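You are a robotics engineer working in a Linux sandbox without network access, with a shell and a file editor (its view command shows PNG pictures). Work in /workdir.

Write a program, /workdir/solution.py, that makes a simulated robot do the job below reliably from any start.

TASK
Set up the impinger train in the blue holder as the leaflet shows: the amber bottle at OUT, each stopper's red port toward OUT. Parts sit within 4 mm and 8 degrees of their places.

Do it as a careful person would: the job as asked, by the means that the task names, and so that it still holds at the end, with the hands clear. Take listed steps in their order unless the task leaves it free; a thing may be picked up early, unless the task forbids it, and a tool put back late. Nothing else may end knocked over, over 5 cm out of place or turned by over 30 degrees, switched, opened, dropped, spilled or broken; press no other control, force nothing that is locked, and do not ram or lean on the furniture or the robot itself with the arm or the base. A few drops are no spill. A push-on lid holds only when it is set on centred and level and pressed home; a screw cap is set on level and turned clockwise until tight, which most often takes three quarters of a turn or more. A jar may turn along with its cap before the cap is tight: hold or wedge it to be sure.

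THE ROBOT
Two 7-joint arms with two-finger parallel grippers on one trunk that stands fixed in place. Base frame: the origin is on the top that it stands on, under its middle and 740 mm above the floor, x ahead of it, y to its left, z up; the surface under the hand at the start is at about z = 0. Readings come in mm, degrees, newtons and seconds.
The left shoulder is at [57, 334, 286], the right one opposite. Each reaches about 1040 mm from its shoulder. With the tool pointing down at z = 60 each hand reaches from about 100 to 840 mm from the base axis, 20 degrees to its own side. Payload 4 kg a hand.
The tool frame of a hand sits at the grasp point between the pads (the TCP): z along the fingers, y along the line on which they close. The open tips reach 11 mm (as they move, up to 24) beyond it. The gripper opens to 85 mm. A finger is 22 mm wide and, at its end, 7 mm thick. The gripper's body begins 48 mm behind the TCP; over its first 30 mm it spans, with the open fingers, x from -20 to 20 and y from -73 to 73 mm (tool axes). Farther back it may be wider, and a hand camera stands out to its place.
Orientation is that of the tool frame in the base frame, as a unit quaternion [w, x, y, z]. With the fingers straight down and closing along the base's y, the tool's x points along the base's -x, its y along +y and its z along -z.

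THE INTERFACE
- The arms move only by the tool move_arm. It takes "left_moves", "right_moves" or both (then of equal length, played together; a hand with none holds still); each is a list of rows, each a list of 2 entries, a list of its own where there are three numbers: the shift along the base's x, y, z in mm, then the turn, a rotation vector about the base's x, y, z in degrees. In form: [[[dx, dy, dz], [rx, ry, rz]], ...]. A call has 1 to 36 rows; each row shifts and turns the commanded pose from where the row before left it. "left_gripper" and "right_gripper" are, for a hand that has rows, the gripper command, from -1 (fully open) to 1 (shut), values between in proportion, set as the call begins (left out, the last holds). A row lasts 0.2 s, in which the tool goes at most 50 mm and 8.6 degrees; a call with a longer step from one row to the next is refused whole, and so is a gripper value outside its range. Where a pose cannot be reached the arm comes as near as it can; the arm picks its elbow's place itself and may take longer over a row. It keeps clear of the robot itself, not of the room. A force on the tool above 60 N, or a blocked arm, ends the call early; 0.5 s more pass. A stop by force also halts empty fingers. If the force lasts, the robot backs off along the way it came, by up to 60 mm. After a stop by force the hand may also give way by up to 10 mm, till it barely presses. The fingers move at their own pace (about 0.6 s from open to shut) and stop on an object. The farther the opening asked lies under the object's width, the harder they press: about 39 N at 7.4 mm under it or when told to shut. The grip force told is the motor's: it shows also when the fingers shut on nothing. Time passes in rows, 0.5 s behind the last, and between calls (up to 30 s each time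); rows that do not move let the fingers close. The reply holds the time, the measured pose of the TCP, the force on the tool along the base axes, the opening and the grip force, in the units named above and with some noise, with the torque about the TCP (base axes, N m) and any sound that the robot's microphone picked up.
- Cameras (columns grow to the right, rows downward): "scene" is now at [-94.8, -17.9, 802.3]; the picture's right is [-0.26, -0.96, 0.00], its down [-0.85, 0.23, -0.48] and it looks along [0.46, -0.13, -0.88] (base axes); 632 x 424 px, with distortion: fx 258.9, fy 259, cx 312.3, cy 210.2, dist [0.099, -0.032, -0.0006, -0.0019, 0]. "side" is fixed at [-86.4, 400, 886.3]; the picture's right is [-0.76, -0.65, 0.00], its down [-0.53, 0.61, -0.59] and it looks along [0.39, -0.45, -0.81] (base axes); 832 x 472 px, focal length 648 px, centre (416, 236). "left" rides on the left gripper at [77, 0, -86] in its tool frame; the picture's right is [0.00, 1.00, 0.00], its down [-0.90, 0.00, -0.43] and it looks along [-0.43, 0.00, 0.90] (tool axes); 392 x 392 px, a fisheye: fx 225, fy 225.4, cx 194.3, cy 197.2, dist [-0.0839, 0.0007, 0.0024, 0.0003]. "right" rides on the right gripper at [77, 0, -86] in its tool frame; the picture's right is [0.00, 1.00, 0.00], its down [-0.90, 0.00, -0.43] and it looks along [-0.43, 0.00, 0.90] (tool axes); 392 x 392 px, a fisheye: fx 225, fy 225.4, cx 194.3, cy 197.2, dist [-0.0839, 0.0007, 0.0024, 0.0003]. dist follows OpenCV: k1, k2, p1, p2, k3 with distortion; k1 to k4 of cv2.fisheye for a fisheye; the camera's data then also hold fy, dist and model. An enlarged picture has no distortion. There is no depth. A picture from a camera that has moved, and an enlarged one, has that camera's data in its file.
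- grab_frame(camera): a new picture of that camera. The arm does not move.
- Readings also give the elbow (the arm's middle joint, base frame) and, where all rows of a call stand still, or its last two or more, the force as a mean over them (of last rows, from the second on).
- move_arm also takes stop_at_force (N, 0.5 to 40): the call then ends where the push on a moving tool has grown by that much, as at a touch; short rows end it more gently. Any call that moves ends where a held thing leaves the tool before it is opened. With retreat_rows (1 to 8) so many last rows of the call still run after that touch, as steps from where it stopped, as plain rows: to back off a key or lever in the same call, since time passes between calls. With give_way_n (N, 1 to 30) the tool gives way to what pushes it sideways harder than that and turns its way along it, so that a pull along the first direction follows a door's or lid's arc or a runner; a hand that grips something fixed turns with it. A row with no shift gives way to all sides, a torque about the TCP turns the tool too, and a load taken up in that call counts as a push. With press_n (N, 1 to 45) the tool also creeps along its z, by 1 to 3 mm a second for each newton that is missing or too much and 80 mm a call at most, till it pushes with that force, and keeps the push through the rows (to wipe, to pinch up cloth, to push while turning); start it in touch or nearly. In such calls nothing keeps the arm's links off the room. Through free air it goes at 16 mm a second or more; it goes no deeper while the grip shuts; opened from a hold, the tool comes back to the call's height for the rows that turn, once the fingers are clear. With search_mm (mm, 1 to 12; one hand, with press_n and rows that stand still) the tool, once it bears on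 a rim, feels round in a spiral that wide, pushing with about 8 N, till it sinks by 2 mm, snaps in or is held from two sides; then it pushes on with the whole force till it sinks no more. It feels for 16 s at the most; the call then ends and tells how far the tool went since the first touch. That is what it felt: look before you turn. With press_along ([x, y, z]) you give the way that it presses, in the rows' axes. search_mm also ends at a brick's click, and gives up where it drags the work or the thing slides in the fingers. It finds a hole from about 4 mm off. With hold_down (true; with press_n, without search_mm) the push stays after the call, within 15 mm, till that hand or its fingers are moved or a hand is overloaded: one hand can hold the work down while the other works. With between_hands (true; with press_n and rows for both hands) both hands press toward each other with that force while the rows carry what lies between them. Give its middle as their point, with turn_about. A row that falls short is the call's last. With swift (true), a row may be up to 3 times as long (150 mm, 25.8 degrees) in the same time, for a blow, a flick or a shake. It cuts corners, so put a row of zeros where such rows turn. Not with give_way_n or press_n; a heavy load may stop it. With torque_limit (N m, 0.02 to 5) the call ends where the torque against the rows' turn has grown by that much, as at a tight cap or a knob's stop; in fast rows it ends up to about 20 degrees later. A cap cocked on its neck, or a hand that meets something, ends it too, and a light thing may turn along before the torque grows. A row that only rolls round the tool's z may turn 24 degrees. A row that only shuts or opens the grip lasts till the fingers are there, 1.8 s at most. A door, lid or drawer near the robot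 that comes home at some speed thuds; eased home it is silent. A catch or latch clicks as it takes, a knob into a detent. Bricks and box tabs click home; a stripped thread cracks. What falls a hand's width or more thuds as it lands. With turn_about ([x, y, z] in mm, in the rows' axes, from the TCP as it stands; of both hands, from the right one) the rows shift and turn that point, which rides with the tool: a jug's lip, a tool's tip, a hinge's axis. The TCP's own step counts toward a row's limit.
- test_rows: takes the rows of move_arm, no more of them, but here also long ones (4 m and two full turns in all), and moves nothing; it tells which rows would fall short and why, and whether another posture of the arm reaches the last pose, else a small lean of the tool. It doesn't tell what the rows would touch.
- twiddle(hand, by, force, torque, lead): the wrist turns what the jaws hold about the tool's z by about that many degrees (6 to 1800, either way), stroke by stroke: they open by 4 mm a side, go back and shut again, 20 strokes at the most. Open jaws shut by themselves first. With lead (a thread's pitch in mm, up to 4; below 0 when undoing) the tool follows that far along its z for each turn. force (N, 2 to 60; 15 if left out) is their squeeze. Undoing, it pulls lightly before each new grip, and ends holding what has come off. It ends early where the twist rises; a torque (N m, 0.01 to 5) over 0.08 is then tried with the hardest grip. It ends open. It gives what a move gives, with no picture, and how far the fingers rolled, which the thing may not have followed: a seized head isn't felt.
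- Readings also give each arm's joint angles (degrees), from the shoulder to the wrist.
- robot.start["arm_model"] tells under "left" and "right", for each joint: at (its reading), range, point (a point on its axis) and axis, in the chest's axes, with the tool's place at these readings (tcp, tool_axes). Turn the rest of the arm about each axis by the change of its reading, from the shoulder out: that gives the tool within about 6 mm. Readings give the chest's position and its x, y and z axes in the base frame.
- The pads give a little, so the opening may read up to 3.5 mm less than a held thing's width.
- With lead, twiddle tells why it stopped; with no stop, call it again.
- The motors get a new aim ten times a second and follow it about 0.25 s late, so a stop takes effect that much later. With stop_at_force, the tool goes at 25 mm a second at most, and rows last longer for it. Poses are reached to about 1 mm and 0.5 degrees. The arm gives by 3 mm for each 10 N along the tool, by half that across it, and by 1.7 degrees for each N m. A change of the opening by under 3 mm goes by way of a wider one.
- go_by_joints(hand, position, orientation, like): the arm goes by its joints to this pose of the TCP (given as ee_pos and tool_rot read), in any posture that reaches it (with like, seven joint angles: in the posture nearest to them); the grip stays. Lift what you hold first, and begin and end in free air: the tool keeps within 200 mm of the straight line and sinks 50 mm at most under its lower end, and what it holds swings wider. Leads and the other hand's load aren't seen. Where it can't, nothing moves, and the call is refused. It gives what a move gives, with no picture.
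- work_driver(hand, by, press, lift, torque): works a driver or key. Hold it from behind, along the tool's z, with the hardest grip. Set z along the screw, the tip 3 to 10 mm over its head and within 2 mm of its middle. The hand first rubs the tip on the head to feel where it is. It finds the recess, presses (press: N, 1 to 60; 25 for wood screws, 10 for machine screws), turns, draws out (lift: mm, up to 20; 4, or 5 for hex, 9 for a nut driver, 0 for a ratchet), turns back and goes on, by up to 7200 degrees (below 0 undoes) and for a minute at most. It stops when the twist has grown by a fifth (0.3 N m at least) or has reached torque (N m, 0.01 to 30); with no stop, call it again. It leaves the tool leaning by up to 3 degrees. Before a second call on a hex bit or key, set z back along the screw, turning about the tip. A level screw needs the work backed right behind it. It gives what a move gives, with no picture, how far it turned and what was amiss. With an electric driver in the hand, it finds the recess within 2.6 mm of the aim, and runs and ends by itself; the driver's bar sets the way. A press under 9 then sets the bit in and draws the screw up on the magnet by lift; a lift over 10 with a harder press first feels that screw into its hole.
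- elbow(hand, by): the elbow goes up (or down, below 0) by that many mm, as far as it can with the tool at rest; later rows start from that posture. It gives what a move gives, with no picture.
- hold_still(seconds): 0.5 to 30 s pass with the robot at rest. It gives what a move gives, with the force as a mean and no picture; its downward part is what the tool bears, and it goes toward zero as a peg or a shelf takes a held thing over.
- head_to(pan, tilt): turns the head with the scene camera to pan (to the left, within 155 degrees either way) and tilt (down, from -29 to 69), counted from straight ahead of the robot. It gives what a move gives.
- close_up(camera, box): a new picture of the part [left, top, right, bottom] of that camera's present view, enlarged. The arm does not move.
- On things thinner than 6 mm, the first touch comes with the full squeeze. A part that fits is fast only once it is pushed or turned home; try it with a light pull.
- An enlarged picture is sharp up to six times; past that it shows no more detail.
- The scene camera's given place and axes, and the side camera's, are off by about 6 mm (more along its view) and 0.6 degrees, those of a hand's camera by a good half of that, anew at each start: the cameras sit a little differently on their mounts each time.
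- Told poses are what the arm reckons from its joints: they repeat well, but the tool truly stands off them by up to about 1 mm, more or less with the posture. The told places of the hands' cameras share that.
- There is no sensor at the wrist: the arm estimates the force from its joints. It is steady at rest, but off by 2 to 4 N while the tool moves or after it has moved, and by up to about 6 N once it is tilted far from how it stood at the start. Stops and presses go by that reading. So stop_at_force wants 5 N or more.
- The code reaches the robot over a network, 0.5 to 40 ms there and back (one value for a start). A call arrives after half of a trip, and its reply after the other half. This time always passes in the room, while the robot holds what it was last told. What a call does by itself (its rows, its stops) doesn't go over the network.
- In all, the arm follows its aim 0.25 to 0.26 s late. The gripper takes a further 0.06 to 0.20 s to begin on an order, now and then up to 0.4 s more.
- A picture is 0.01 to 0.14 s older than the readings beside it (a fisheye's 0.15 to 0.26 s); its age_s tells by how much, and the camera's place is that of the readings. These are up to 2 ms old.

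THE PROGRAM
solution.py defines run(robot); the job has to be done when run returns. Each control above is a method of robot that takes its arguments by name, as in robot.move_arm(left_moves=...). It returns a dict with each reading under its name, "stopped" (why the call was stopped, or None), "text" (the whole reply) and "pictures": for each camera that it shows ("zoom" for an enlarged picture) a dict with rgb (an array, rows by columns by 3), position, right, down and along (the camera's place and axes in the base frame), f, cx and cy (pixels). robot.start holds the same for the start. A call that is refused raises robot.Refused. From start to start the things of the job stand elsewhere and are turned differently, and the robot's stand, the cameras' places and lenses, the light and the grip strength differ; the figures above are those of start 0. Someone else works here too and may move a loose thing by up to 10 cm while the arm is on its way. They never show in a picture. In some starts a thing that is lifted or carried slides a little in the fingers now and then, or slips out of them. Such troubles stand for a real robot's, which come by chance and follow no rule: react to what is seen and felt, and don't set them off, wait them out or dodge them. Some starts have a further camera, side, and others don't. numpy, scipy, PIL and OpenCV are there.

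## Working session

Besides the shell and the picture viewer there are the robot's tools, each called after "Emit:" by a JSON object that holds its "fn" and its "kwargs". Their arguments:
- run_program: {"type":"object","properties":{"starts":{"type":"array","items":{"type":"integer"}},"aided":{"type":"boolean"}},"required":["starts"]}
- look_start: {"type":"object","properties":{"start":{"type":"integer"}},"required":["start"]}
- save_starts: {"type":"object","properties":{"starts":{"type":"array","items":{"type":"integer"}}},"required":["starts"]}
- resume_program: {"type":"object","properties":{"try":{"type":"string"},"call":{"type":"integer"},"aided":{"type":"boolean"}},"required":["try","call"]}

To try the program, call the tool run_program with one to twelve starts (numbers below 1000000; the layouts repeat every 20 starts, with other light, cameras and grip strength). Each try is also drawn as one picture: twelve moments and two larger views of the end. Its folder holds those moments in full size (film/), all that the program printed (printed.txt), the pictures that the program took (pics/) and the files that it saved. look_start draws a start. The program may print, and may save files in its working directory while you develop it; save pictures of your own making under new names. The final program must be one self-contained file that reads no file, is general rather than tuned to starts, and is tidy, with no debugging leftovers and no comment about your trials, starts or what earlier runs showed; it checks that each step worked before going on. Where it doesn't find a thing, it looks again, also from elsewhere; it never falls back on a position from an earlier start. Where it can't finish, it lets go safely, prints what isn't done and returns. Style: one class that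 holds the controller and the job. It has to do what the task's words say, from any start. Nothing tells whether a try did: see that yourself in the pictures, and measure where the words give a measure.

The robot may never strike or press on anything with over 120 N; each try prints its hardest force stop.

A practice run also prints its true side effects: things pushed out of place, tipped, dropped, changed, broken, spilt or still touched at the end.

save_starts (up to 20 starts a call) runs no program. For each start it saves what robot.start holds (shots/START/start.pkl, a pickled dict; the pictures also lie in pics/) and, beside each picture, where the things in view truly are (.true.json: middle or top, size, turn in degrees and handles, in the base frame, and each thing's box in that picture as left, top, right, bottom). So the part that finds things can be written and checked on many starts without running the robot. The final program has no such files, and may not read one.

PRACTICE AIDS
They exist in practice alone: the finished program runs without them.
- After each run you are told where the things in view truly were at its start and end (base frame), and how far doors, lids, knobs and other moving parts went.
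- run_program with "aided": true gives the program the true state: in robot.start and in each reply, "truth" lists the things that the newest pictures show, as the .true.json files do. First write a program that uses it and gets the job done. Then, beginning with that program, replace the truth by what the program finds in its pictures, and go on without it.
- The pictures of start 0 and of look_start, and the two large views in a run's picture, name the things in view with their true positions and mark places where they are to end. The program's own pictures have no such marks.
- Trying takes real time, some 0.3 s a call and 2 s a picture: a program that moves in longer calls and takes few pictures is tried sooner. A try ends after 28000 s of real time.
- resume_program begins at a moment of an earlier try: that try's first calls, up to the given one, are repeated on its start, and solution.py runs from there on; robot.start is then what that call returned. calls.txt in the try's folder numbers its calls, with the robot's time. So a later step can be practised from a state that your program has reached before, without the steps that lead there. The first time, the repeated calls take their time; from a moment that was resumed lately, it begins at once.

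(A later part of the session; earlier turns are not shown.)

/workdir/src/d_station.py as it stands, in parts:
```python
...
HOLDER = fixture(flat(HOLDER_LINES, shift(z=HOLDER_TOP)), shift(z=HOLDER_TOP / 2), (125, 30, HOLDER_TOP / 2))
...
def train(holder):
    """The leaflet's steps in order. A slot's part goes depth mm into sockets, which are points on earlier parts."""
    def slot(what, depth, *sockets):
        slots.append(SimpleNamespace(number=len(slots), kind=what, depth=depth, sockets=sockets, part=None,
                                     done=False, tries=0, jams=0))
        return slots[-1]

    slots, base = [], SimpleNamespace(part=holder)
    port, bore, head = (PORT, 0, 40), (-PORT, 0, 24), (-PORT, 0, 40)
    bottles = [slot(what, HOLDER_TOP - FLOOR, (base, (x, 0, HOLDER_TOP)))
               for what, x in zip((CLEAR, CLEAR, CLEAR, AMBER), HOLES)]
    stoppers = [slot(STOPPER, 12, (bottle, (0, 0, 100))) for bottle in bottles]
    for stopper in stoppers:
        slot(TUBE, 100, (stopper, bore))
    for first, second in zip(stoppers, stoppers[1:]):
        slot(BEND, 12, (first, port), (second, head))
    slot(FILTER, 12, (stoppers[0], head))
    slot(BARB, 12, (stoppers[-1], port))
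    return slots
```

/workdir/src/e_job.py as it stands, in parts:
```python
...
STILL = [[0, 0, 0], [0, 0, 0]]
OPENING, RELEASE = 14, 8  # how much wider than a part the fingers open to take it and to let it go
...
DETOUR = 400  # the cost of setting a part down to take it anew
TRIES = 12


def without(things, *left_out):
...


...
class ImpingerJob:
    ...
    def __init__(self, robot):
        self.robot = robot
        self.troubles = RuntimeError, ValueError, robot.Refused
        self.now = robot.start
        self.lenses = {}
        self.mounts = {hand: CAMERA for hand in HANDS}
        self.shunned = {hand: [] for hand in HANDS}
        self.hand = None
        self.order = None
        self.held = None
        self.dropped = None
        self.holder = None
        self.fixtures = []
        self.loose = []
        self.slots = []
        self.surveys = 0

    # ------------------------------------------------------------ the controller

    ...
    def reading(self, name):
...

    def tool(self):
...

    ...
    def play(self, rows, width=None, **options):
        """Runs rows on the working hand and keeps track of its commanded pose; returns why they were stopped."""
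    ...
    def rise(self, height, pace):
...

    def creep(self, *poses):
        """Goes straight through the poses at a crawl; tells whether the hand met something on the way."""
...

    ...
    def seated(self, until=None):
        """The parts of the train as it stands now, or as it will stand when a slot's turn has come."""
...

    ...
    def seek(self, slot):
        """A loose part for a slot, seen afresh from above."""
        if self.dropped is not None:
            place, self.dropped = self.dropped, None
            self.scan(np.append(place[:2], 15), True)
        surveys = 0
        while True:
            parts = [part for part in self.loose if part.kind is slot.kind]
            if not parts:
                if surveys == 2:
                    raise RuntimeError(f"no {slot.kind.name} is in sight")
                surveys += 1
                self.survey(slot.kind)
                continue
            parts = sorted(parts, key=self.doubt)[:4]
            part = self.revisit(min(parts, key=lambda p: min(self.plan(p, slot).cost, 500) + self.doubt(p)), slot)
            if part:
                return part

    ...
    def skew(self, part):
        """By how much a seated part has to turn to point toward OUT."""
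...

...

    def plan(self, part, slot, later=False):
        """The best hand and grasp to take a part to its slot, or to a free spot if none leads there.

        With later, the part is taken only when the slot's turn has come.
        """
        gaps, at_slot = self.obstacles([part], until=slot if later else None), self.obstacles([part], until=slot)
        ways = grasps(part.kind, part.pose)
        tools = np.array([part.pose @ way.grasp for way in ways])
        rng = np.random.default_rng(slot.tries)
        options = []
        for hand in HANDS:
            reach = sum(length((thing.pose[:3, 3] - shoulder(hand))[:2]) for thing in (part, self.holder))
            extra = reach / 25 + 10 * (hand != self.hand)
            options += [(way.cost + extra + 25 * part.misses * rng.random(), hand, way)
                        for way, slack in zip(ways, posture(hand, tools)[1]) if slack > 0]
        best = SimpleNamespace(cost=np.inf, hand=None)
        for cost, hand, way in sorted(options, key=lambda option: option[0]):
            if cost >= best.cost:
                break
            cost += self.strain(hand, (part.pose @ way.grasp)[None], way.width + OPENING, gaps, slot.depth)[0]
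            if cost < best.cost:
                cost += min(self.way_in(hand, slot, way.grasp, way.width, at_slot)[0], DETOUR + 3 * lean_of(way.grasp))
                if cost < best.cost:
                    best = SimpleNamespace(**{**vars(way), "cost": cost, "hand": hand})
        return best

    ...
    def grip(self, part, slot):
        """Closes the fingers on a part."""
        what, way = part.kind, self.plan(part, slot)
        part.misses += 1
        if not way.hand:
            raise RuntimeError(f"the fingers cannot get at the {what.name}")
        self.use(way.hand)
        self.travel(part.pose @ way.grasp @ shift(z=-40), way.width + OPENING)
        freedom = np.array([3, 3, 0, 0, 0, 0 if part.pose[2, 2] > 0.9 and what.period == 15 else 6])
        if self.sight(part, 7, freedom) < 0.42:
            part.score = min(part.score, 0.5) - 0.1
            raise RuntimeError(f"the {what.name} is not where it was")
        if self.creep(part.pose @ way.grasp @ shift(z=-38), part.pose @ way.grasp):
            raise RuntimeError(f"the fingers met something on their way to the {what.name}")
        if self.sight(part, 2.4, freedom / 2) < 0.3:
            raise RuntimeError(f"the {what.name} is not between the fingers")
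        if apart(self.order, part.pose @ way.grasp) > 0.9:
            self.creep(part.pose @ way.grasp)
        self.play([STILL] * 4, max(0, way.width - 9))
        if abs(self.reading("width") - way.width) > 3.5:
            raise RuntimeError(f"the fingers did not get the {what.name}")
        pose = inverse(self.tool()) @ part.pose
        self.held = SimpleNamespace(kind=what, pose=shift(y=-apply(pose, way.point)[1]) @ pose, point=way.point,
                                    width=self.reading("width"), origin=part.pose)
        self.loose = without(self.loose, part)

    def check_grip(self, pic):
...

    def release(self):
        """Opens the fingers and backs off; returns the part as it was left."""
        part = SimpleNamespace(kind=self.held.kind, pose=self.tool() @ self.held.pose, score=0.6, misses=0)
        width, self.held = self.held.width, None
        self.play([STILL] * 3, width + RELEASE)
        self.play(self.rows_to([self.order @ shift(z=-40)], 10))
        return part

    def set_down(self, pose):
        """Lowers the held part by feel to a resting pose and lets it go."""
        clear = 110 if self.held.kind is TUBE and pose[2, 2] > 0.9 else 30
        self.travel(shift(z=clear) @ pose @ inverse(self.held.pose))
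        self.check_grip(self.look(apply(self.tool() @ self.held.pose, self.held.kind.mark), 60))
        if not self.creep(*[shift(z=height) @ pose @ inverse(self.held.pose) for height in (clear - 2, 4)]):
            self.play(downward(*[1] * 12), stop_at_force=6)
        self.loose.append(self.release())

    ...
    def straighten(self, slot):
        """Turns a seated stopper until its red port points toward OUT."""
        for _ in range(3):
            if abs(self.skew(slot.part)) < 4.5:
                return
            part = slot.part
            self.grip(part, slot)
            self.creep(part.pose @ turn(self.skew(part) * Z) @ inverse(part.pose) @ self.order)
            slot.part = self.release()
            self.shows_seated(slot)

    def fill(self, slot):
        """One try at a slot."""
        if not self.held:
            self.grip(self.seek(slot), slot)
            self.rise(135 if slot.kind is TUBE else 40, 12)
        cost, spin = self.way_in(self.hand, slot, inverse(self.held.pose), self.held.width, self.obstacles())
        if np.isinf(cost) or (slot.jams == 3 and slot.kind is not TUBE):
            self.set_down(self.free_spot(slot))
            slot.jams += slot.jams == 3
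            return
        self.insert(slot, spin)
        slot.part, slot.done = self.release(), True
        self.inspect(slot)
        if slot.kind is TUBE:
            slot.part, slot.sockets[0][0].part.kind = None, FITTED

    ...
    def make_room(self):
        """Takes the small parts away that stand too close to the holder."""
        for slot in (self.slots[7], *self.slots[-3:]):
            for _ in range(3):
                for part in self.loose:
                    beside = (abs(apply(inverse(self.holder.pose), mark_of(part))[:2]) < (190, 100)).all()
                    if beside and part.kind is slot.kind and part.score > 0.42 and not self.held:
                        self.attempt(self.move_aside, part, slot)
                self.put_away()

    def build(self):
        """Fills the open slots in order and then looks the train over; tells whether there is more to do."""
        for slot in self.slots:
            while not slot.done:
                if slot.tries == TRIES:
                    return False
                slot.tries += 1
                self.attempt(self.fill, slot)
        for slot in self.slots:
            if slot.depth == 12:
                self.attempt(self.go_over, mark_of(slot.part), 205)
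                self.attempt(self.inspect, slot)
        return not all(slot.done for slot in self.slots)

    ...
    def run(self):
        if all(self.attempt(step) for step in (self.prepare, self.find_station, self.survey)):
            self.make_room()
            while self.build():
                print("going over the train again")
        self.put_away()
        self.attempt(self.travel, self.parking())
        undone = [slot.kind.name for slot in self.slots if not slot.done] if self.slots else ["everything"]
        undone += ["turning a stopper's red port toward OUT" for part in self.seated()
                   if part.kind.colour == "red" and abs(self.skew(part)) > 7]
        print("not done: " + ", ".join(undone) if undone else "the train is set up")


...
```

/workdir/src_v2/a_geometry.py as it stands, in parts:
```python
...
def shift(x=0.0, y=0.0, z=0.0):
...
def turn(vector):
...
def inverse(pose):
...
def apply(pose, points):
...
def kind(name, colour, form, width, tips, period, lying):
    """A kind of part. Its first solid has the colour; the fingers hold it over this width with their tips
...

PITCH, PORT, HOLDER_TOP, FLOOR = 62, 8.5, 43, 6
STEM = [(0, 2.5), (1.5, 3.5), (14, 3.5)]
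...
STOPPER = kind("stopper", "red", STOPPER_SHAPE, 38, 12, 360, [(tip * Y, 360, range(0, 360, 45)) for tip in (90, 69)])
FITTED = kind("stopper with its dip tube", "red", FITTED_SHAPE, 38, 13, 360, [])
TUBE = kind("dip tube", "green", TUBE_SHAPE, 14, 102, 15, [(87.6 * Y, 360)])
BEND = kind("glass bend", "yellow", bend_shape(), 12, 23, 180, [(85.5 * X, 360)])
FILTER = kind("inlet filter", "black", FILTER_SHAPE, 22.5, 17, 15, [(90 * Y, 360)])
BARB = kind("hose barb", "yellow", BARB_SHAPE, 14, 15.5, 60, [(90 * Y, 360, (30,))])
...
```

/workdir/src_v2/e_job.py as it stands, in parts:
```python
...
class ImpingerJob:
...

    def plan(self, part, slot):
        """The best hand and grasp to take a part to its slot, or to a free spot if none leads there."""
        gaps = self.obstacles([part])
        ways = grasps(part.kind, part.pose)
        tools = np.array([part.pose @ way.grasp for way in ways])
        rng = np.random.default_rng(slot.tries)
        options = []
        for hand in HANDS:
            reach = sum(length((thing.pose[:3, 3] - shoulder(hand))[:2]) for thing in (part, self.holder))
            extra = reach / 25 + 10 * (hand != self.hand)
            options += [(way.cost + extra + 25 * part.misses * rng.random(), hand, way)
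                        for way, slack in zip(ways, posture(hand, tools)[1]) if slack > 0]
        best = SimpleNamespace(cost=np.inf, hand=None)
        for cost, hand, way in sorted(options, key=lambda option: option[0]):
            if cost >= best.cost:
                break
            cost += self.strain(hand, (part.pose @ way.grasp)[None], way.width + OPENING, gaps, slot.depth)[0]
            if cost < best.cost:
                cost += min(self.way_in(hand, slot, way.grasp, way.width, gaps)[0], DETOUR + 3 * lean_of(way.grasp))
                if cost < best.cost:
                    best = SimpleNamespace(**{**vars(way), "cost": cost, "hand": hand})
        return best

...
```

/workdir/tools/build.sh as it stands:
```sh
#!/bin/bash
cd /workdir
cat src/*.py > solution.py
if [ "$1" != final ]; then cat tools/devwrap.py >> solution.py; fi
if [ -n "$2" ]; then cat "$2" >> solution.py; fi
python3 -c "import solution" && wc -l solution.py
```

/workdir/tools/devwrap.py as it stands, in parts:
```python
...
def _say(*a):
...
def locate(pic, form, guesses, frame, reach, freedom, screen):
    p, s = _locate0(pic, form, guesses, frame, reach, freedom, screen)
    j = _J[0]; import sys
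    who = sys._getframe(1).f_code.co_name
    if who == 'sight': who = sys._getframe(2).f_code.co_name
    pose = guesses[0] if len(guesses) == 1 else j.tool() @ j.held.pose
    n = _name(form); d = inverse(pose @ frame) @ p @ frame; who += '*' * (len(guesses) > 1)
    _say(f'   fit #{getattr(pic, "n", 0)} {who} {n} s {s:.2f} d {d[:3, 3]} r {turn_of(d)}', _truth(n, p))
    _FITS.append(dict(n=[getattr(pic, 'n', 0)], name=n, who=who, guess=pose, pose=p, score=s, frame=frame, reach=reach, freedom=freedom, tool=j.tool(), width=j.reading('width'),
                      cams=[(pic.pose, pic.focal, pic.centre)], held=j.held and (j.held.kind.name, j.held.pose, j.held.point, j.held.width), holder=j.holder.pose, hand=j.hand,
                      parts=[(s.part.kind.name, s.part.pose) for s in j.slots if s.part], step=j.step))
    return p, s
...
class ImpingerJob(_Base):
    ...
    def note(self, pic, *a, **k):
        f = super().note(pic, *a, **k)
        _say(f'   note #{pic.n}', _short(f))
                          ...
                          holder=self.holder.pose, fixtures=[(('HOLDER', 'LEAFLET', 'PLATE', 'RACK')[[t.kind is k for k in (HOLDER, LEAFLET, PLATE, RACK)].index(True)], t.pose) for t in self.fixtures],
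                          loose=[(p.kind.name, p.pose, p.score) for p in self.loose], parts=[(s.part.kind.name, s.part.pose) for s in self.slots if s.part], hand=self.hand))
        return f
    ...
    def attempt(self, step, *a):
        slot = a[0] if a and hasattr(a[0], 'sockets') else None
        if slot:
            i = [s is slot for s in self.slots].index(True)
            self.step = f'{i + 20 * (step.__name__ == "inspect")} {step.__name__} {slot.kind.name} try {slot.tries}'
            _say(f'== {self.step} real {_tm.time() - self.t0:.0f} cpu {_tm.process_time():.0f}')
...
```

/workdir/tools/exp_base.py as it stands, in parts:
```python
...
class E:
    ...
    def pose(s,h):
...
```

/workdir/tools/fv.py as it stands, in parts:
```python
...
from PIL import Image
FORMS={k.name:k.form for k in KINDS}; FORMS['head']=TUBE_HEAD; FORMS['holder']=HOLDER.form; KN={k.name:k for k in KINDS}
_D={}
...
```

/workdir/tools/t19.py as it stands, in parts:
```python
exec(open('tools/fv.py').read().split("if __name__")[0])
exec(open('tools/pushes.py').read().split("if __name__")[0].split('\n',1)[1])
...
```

```bash
cd /workdir && python3 - <<'E'
def sub(f,a,b,n=1):
    s=open(f).read(); assert s.count(a)>=1,(f,a); assert n!=1 or s.count(a)==1,(f,a,s.count(a)); open(f,'w').write(s.replace(a,b))
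E='src/e_job.py'; S='src/d_station.py'
sub(E,'''        """Closes the fingers on a part."""''','''        """Closes the fingers on a part; returns how it is held."""''')
sub(E,'''        self.held = SimpleNamespace(kind=what, pose=shift(y=-apply(pose, way.point)[1]) @ pose, point=way.point,
                                    width=self.reading("width"), origin=part.pose)
        self.loose = without(self.loose, part)
''','''        return SimpleNamespace(kind=what, pose=shift(y=-apply(pose, way.point)[1]) @ pose, point=way.point,
                               width=self.reading("width"), origin=part.pose)

    def pick_up(self, part, slot):
        self.held = self.grip(part, slot)
        self.loose = without(self.loose, part)
        self.rise(135 if part.kind is TUBE else 40, 12)
''')
sub(E,'''    def release(self):
        """Opens the fingers and backs off; returns the part as it was left."""
        part = SimpleNamespace(kind=self.held.kind, pose=self.tool() @ self.held.pose, score=0.6, misses=0)
        width, self.held = self.held.width, None
        self.play([STILL] * 3, width + RELEASE)
''','''    def release(self, held):
        """Opens the fingers and backs off; returns the part as it was left."""
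        part = SimpleNamespace(kind=held.kind, pose=self.tool() @ held.pose, score=0.6, misses=0)
        self.held = None
        self.play([STILL] * 3, held.width + RELEASE)
''')
sub(E,"self.loose.append(self.release())","self.loose.append(self.release(self.held))")
sub(E,'''            if abs(self.skew(slot.part)) < 4.5:
                return
            part = slot.part
            self.grip(part, slot)
            self.creep(part.pose @ turn(self.skew(part) * Z) @ inverse(part.pose) @ self.order)
            slot.part = self.release()
''','''            part = slot.part
            if abs(self.skew(part)) < (4.5 if part.kind is STOPPER else 6):
                return
            held = self.grip(part, slot)
            self.creep(part.pose @ turn(self.skew(part) * Z) @ inverse(part.pose) @ self.order)
            slot.part = self.release(held)
''')
sub(E,'''            self.grip(self.seek(slot), slot)
            self.rise(135 if slot.kind is TUBE else 40, 12)
''','''            self.pick_up(self.seek(slot), slot)
''')
sub(E,"slot.part, slot.done = self.release(), True","slot.part, slot.done = self.release(self.held), True")
sub(E,'''                self.grip(part, slot)
                self.rise(40, 12)
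''','''                self.pick_up(part, slot)
''')
sub(E,'''        for slot in (self.slots[7], *self.slots[-3:]):
''','''        for slot in {slot.kind.name: slot for slot in self.slots if slot.depth == PLUG}.values():
''')
sub(E,"if slot.depth == 12:","if slot.depth == PLUG:")
sub(E,"while self.build():","while not self.held and self.build():")
sub(E,'''        surveys = 0
        while True:
''','''        while True:
''')
sub(E,'''                if surveys == 2:
                    raise RuntimeError(f"no {slot.kind.name} is in sight")
                surveys += 1
''','''                if self.surveys == SURVEYS:
                    raise RuntimeError(f"no {slot.kind.name} is in sight")
''')
sub(E,"TRIES = 12\n","TRIES, SURVEYS = 12, 9\n")
s=open(S).read().replace('(STOPPER, 12,','(STOPPER, PLUG,').replace('(BEND, 12,','(BEND, PLUG,').replace('(FILTER, 12,','(FILTER, PLUG,').replace('(BARB, 12,','(BARB, PLUG,'); open(S,'w').write(s)
sub('src/a_geometry.py',"PITCH, PORT, HOLDER_TOP, FLOOR = 62, 8.5, 43, 6","PITCH, PORT, PLUG, HOLDER_TOP, FLOOR = 62, 8.5, 12, 43, 6")
W='tools/devwrap.py'
sub(W,'''    def plan(self, part, slot):
        way = super().plan(part, slot); import sys
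''','''    def plan(self, part, slot, later=False):
        way = super().plan(part, slot, later); import sys
        if sys._getframe(1).f_code.co_name == 'move_aside': _say(f'  room? {part.kind.name} {part.pose[:3,3]} later {later} {way.hand} cost {way.cost:.0f}')
''')
sub(W,"slot = a[0] if a and hasattr(a[0], 'sockets') else None","slot = a[-1] if a and hasattr(a[-1], 'sockets') else None")
sub(W,'''i + 20 * (step.__name__ == "inspect")''','''i + {"inspect": 20, "move_aside": 40}.get(step.__name__, 0)''')
sub(W,"parts=[(s.part.kind.name, s.part.pose) for s in j.slots if s.part]","parts=[(p.kind.name, p.pose) for p in j.seated()]")
sub(W,"parts=[(s.part.kind.name, s.part.pose) for s in self.slots if s.part]","parts=[(p.kind.name, p.pose) for p in self.seated()]")
sub('tools/fv.py',"FORMS['holder']=HOLDER.form;","FORMS['holder']=HOLDER.form; FORMS['fitted']=FITTED.form;")
E
tools/build.sh && rm -f log.txt; awk 'length>120' src/*.py; python3 -m pyflakes solution.py 2>/dev/null | head; python3 tools/t12.py 1 13 18
```

```text
1622 solution.py
1 6s bot:r42/0@-60 bot:l59/0@-75 bot:r101/10@-45 bot:r50/10@-60 sto:r34/0@-75 sto:r51/0@-45 sto:r53/0@-60 sto:r63/10@-60 tub:r38/0@-60 tub:r45/0@-60 tub:r49/0@-60 tub:r44/0@-60 ben:r31/0@-90 ben:r31/0@-90 ben:r31/0@-90 fil:r148/10@-60 ?
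13 9s bot:r40/0@-60 bot:r40/0@-60 bot:r44/0@-60 bot:r51/0@-60 sto:r45/0@-60 sto:l51/0@-60 sto:l44/0@-60 sto:r62/0@-60 tub:l48/0@-60 tub:l39/0@-60 tub:l39/0@-60 tub:r59/0@-60 ben:r37/0@-90 ben:r42/0@-90 ben:r108/0@-90 fil:l145/0@-60 ?
18 8s bot:r41/0@-60 bot:r42/0@-60 bot:r110/20@-45 bot:l41/0@-75 sto:l37/0@-60 sto:l37/0@-120 sto:r90/20@-60 sto:r193/37@120 tub:l44/0@-60 tub:l47/0@-60 tub:l60/10@-75 tub:r79/0@-60 ben:r39/0@-90 ben:r38/0@-90 ben:r40/0@-90 fil:r152/0@-60 ?
```

```bash
cd /workdir && tools/build.sh && rm -f log.txt && sed -n '/    def fill/,/^def run/p' src/e_job.py && ls runs | tail -3
```

```text
1622 solution.py
    def fill(self, slot):
        """One try at a slot."""
        if not self.held:
            self.pick_up(self.seek(slot), slot)
        cost, spin = self.way_in(self.hand, slot, inverse(self.held.pose), self.held.width, self.obstacles())
        if np.isinf(cost) or (slot.jams == 3 and slot.kind is not TUBE):
            self.set_down(self.free_spot(slot))
            slot.jams += slot.jams == 3
            return
        self.insert(slot, spin)
        slot.part, slot.done = self.release(self.held), True
        self.inspect(slot)
        if slot.kind is TUBE:
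            slot.part, slot.sockets[0][0].part.kind = None, FITTED

    def inspect(self, slot):
        """Opens a slot again if its part does not show there, and sets a stopper straight that is turned."""
        if not self.shows_seated(slot):
            slot.done, self.dropped = False, self.target(slot)[:3, 3]
            raise RuntimeError(f"the {slot.part.kind.name} does not show in its place")
        if slot.kind is STOPPER:
            self.straighten(slot)

    def move_aside(self, part, slot):
        """Moves a part to a free spot if the train would come to stand in the fingers' way."""
        if self.plan(part, slot, True).cost > self.plan(part, slot).cost + 60:
            part = self.revisit(part, slot)
            if part:
                self.pick_up(part, slot)
                self.set_down(self.free_spot(slot))

    def attempt(self, step, *arguments):
        """Runs a step and tells whether it ran through; after a mishap the hand backs off upward."""
        try:
            step(*arguments)
            return True
        except self.troubles as trouble:
            print(trouble)
        try:
            if not self.held:
                self.play([STILL] * 3, min(85, self.reading("width") + RELEASE))
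            self.rise(np.clip(270 - self.order[2, 3], 0, 130), 15)
        except self.troubles as trouble:
            print(trouble)
        return False

    def make_room(self):
        """Takes the small parts away that stand too close to the holder."""
        for slot in {slot.kind.name: slot for slot in self.slots if slot.depth == PLUG}.values():
            for _ in range(3):
                for part in self.loose:
                    beside = (abs(apply(inverse(self.holder.pose), mark_of(part))[:2]) < (190, 100)).all()
                    if beside and part.kind is slot.kind and part.score > 0.42 and not self.held:
                        self.attempt(self.move_aside, part, slot)
                self.put_away()

    def build(self):
        """Fills the open slots in order and then looks the train over; tells whether there is more to do."""
        for slot in self.slots:
            while not slot.done:
                if slot.tries == TRIES:
                    return False
                slot.tries += 1
                self.attempt(self.fill, slot)
        for slot in self.slots:
            if slot.depth == PLUG:
                self.attempt(self.go_over, mark_of(slot.part), 205)
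                self.attempt(self.inspect, slot)
        return not all(slot.done for slot in self.slots)

    def put_away(self):
        """Puts a part that is still held back where it was, or else on a free spot."""
        for back in (True, False, True, False):
            if self.held:
                slot = next(slot for slot in self.slots if slot.kind is self.held.kind)
                self.attempt(lambda: self.set_down(self.held.origin if back else self.free_spot(slot)))

    def run(self):
        if all(self.attempt(step) for step in (self.prepare, self.find_station, self.survey)):
            self.make_room()
            while not self.held and self.build():
                print("going over the train again")
        self.put_away()
        self.attempt(self.travel, self.parking())
        undone = [slot.kind.name for slot in self.slots if not slot.done] if self.slots else ["everything"]
        undone += ["turning a stopper's red port toward OUT" for part in self.seated()
                   if part.kind.colour == "red" and abs(self.skew(part)) > 7]
        print("not done: " + ", ".join(undone) if undone else "the train is set up")


def run(robot):
008_start5
008_start6
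008_start7
```

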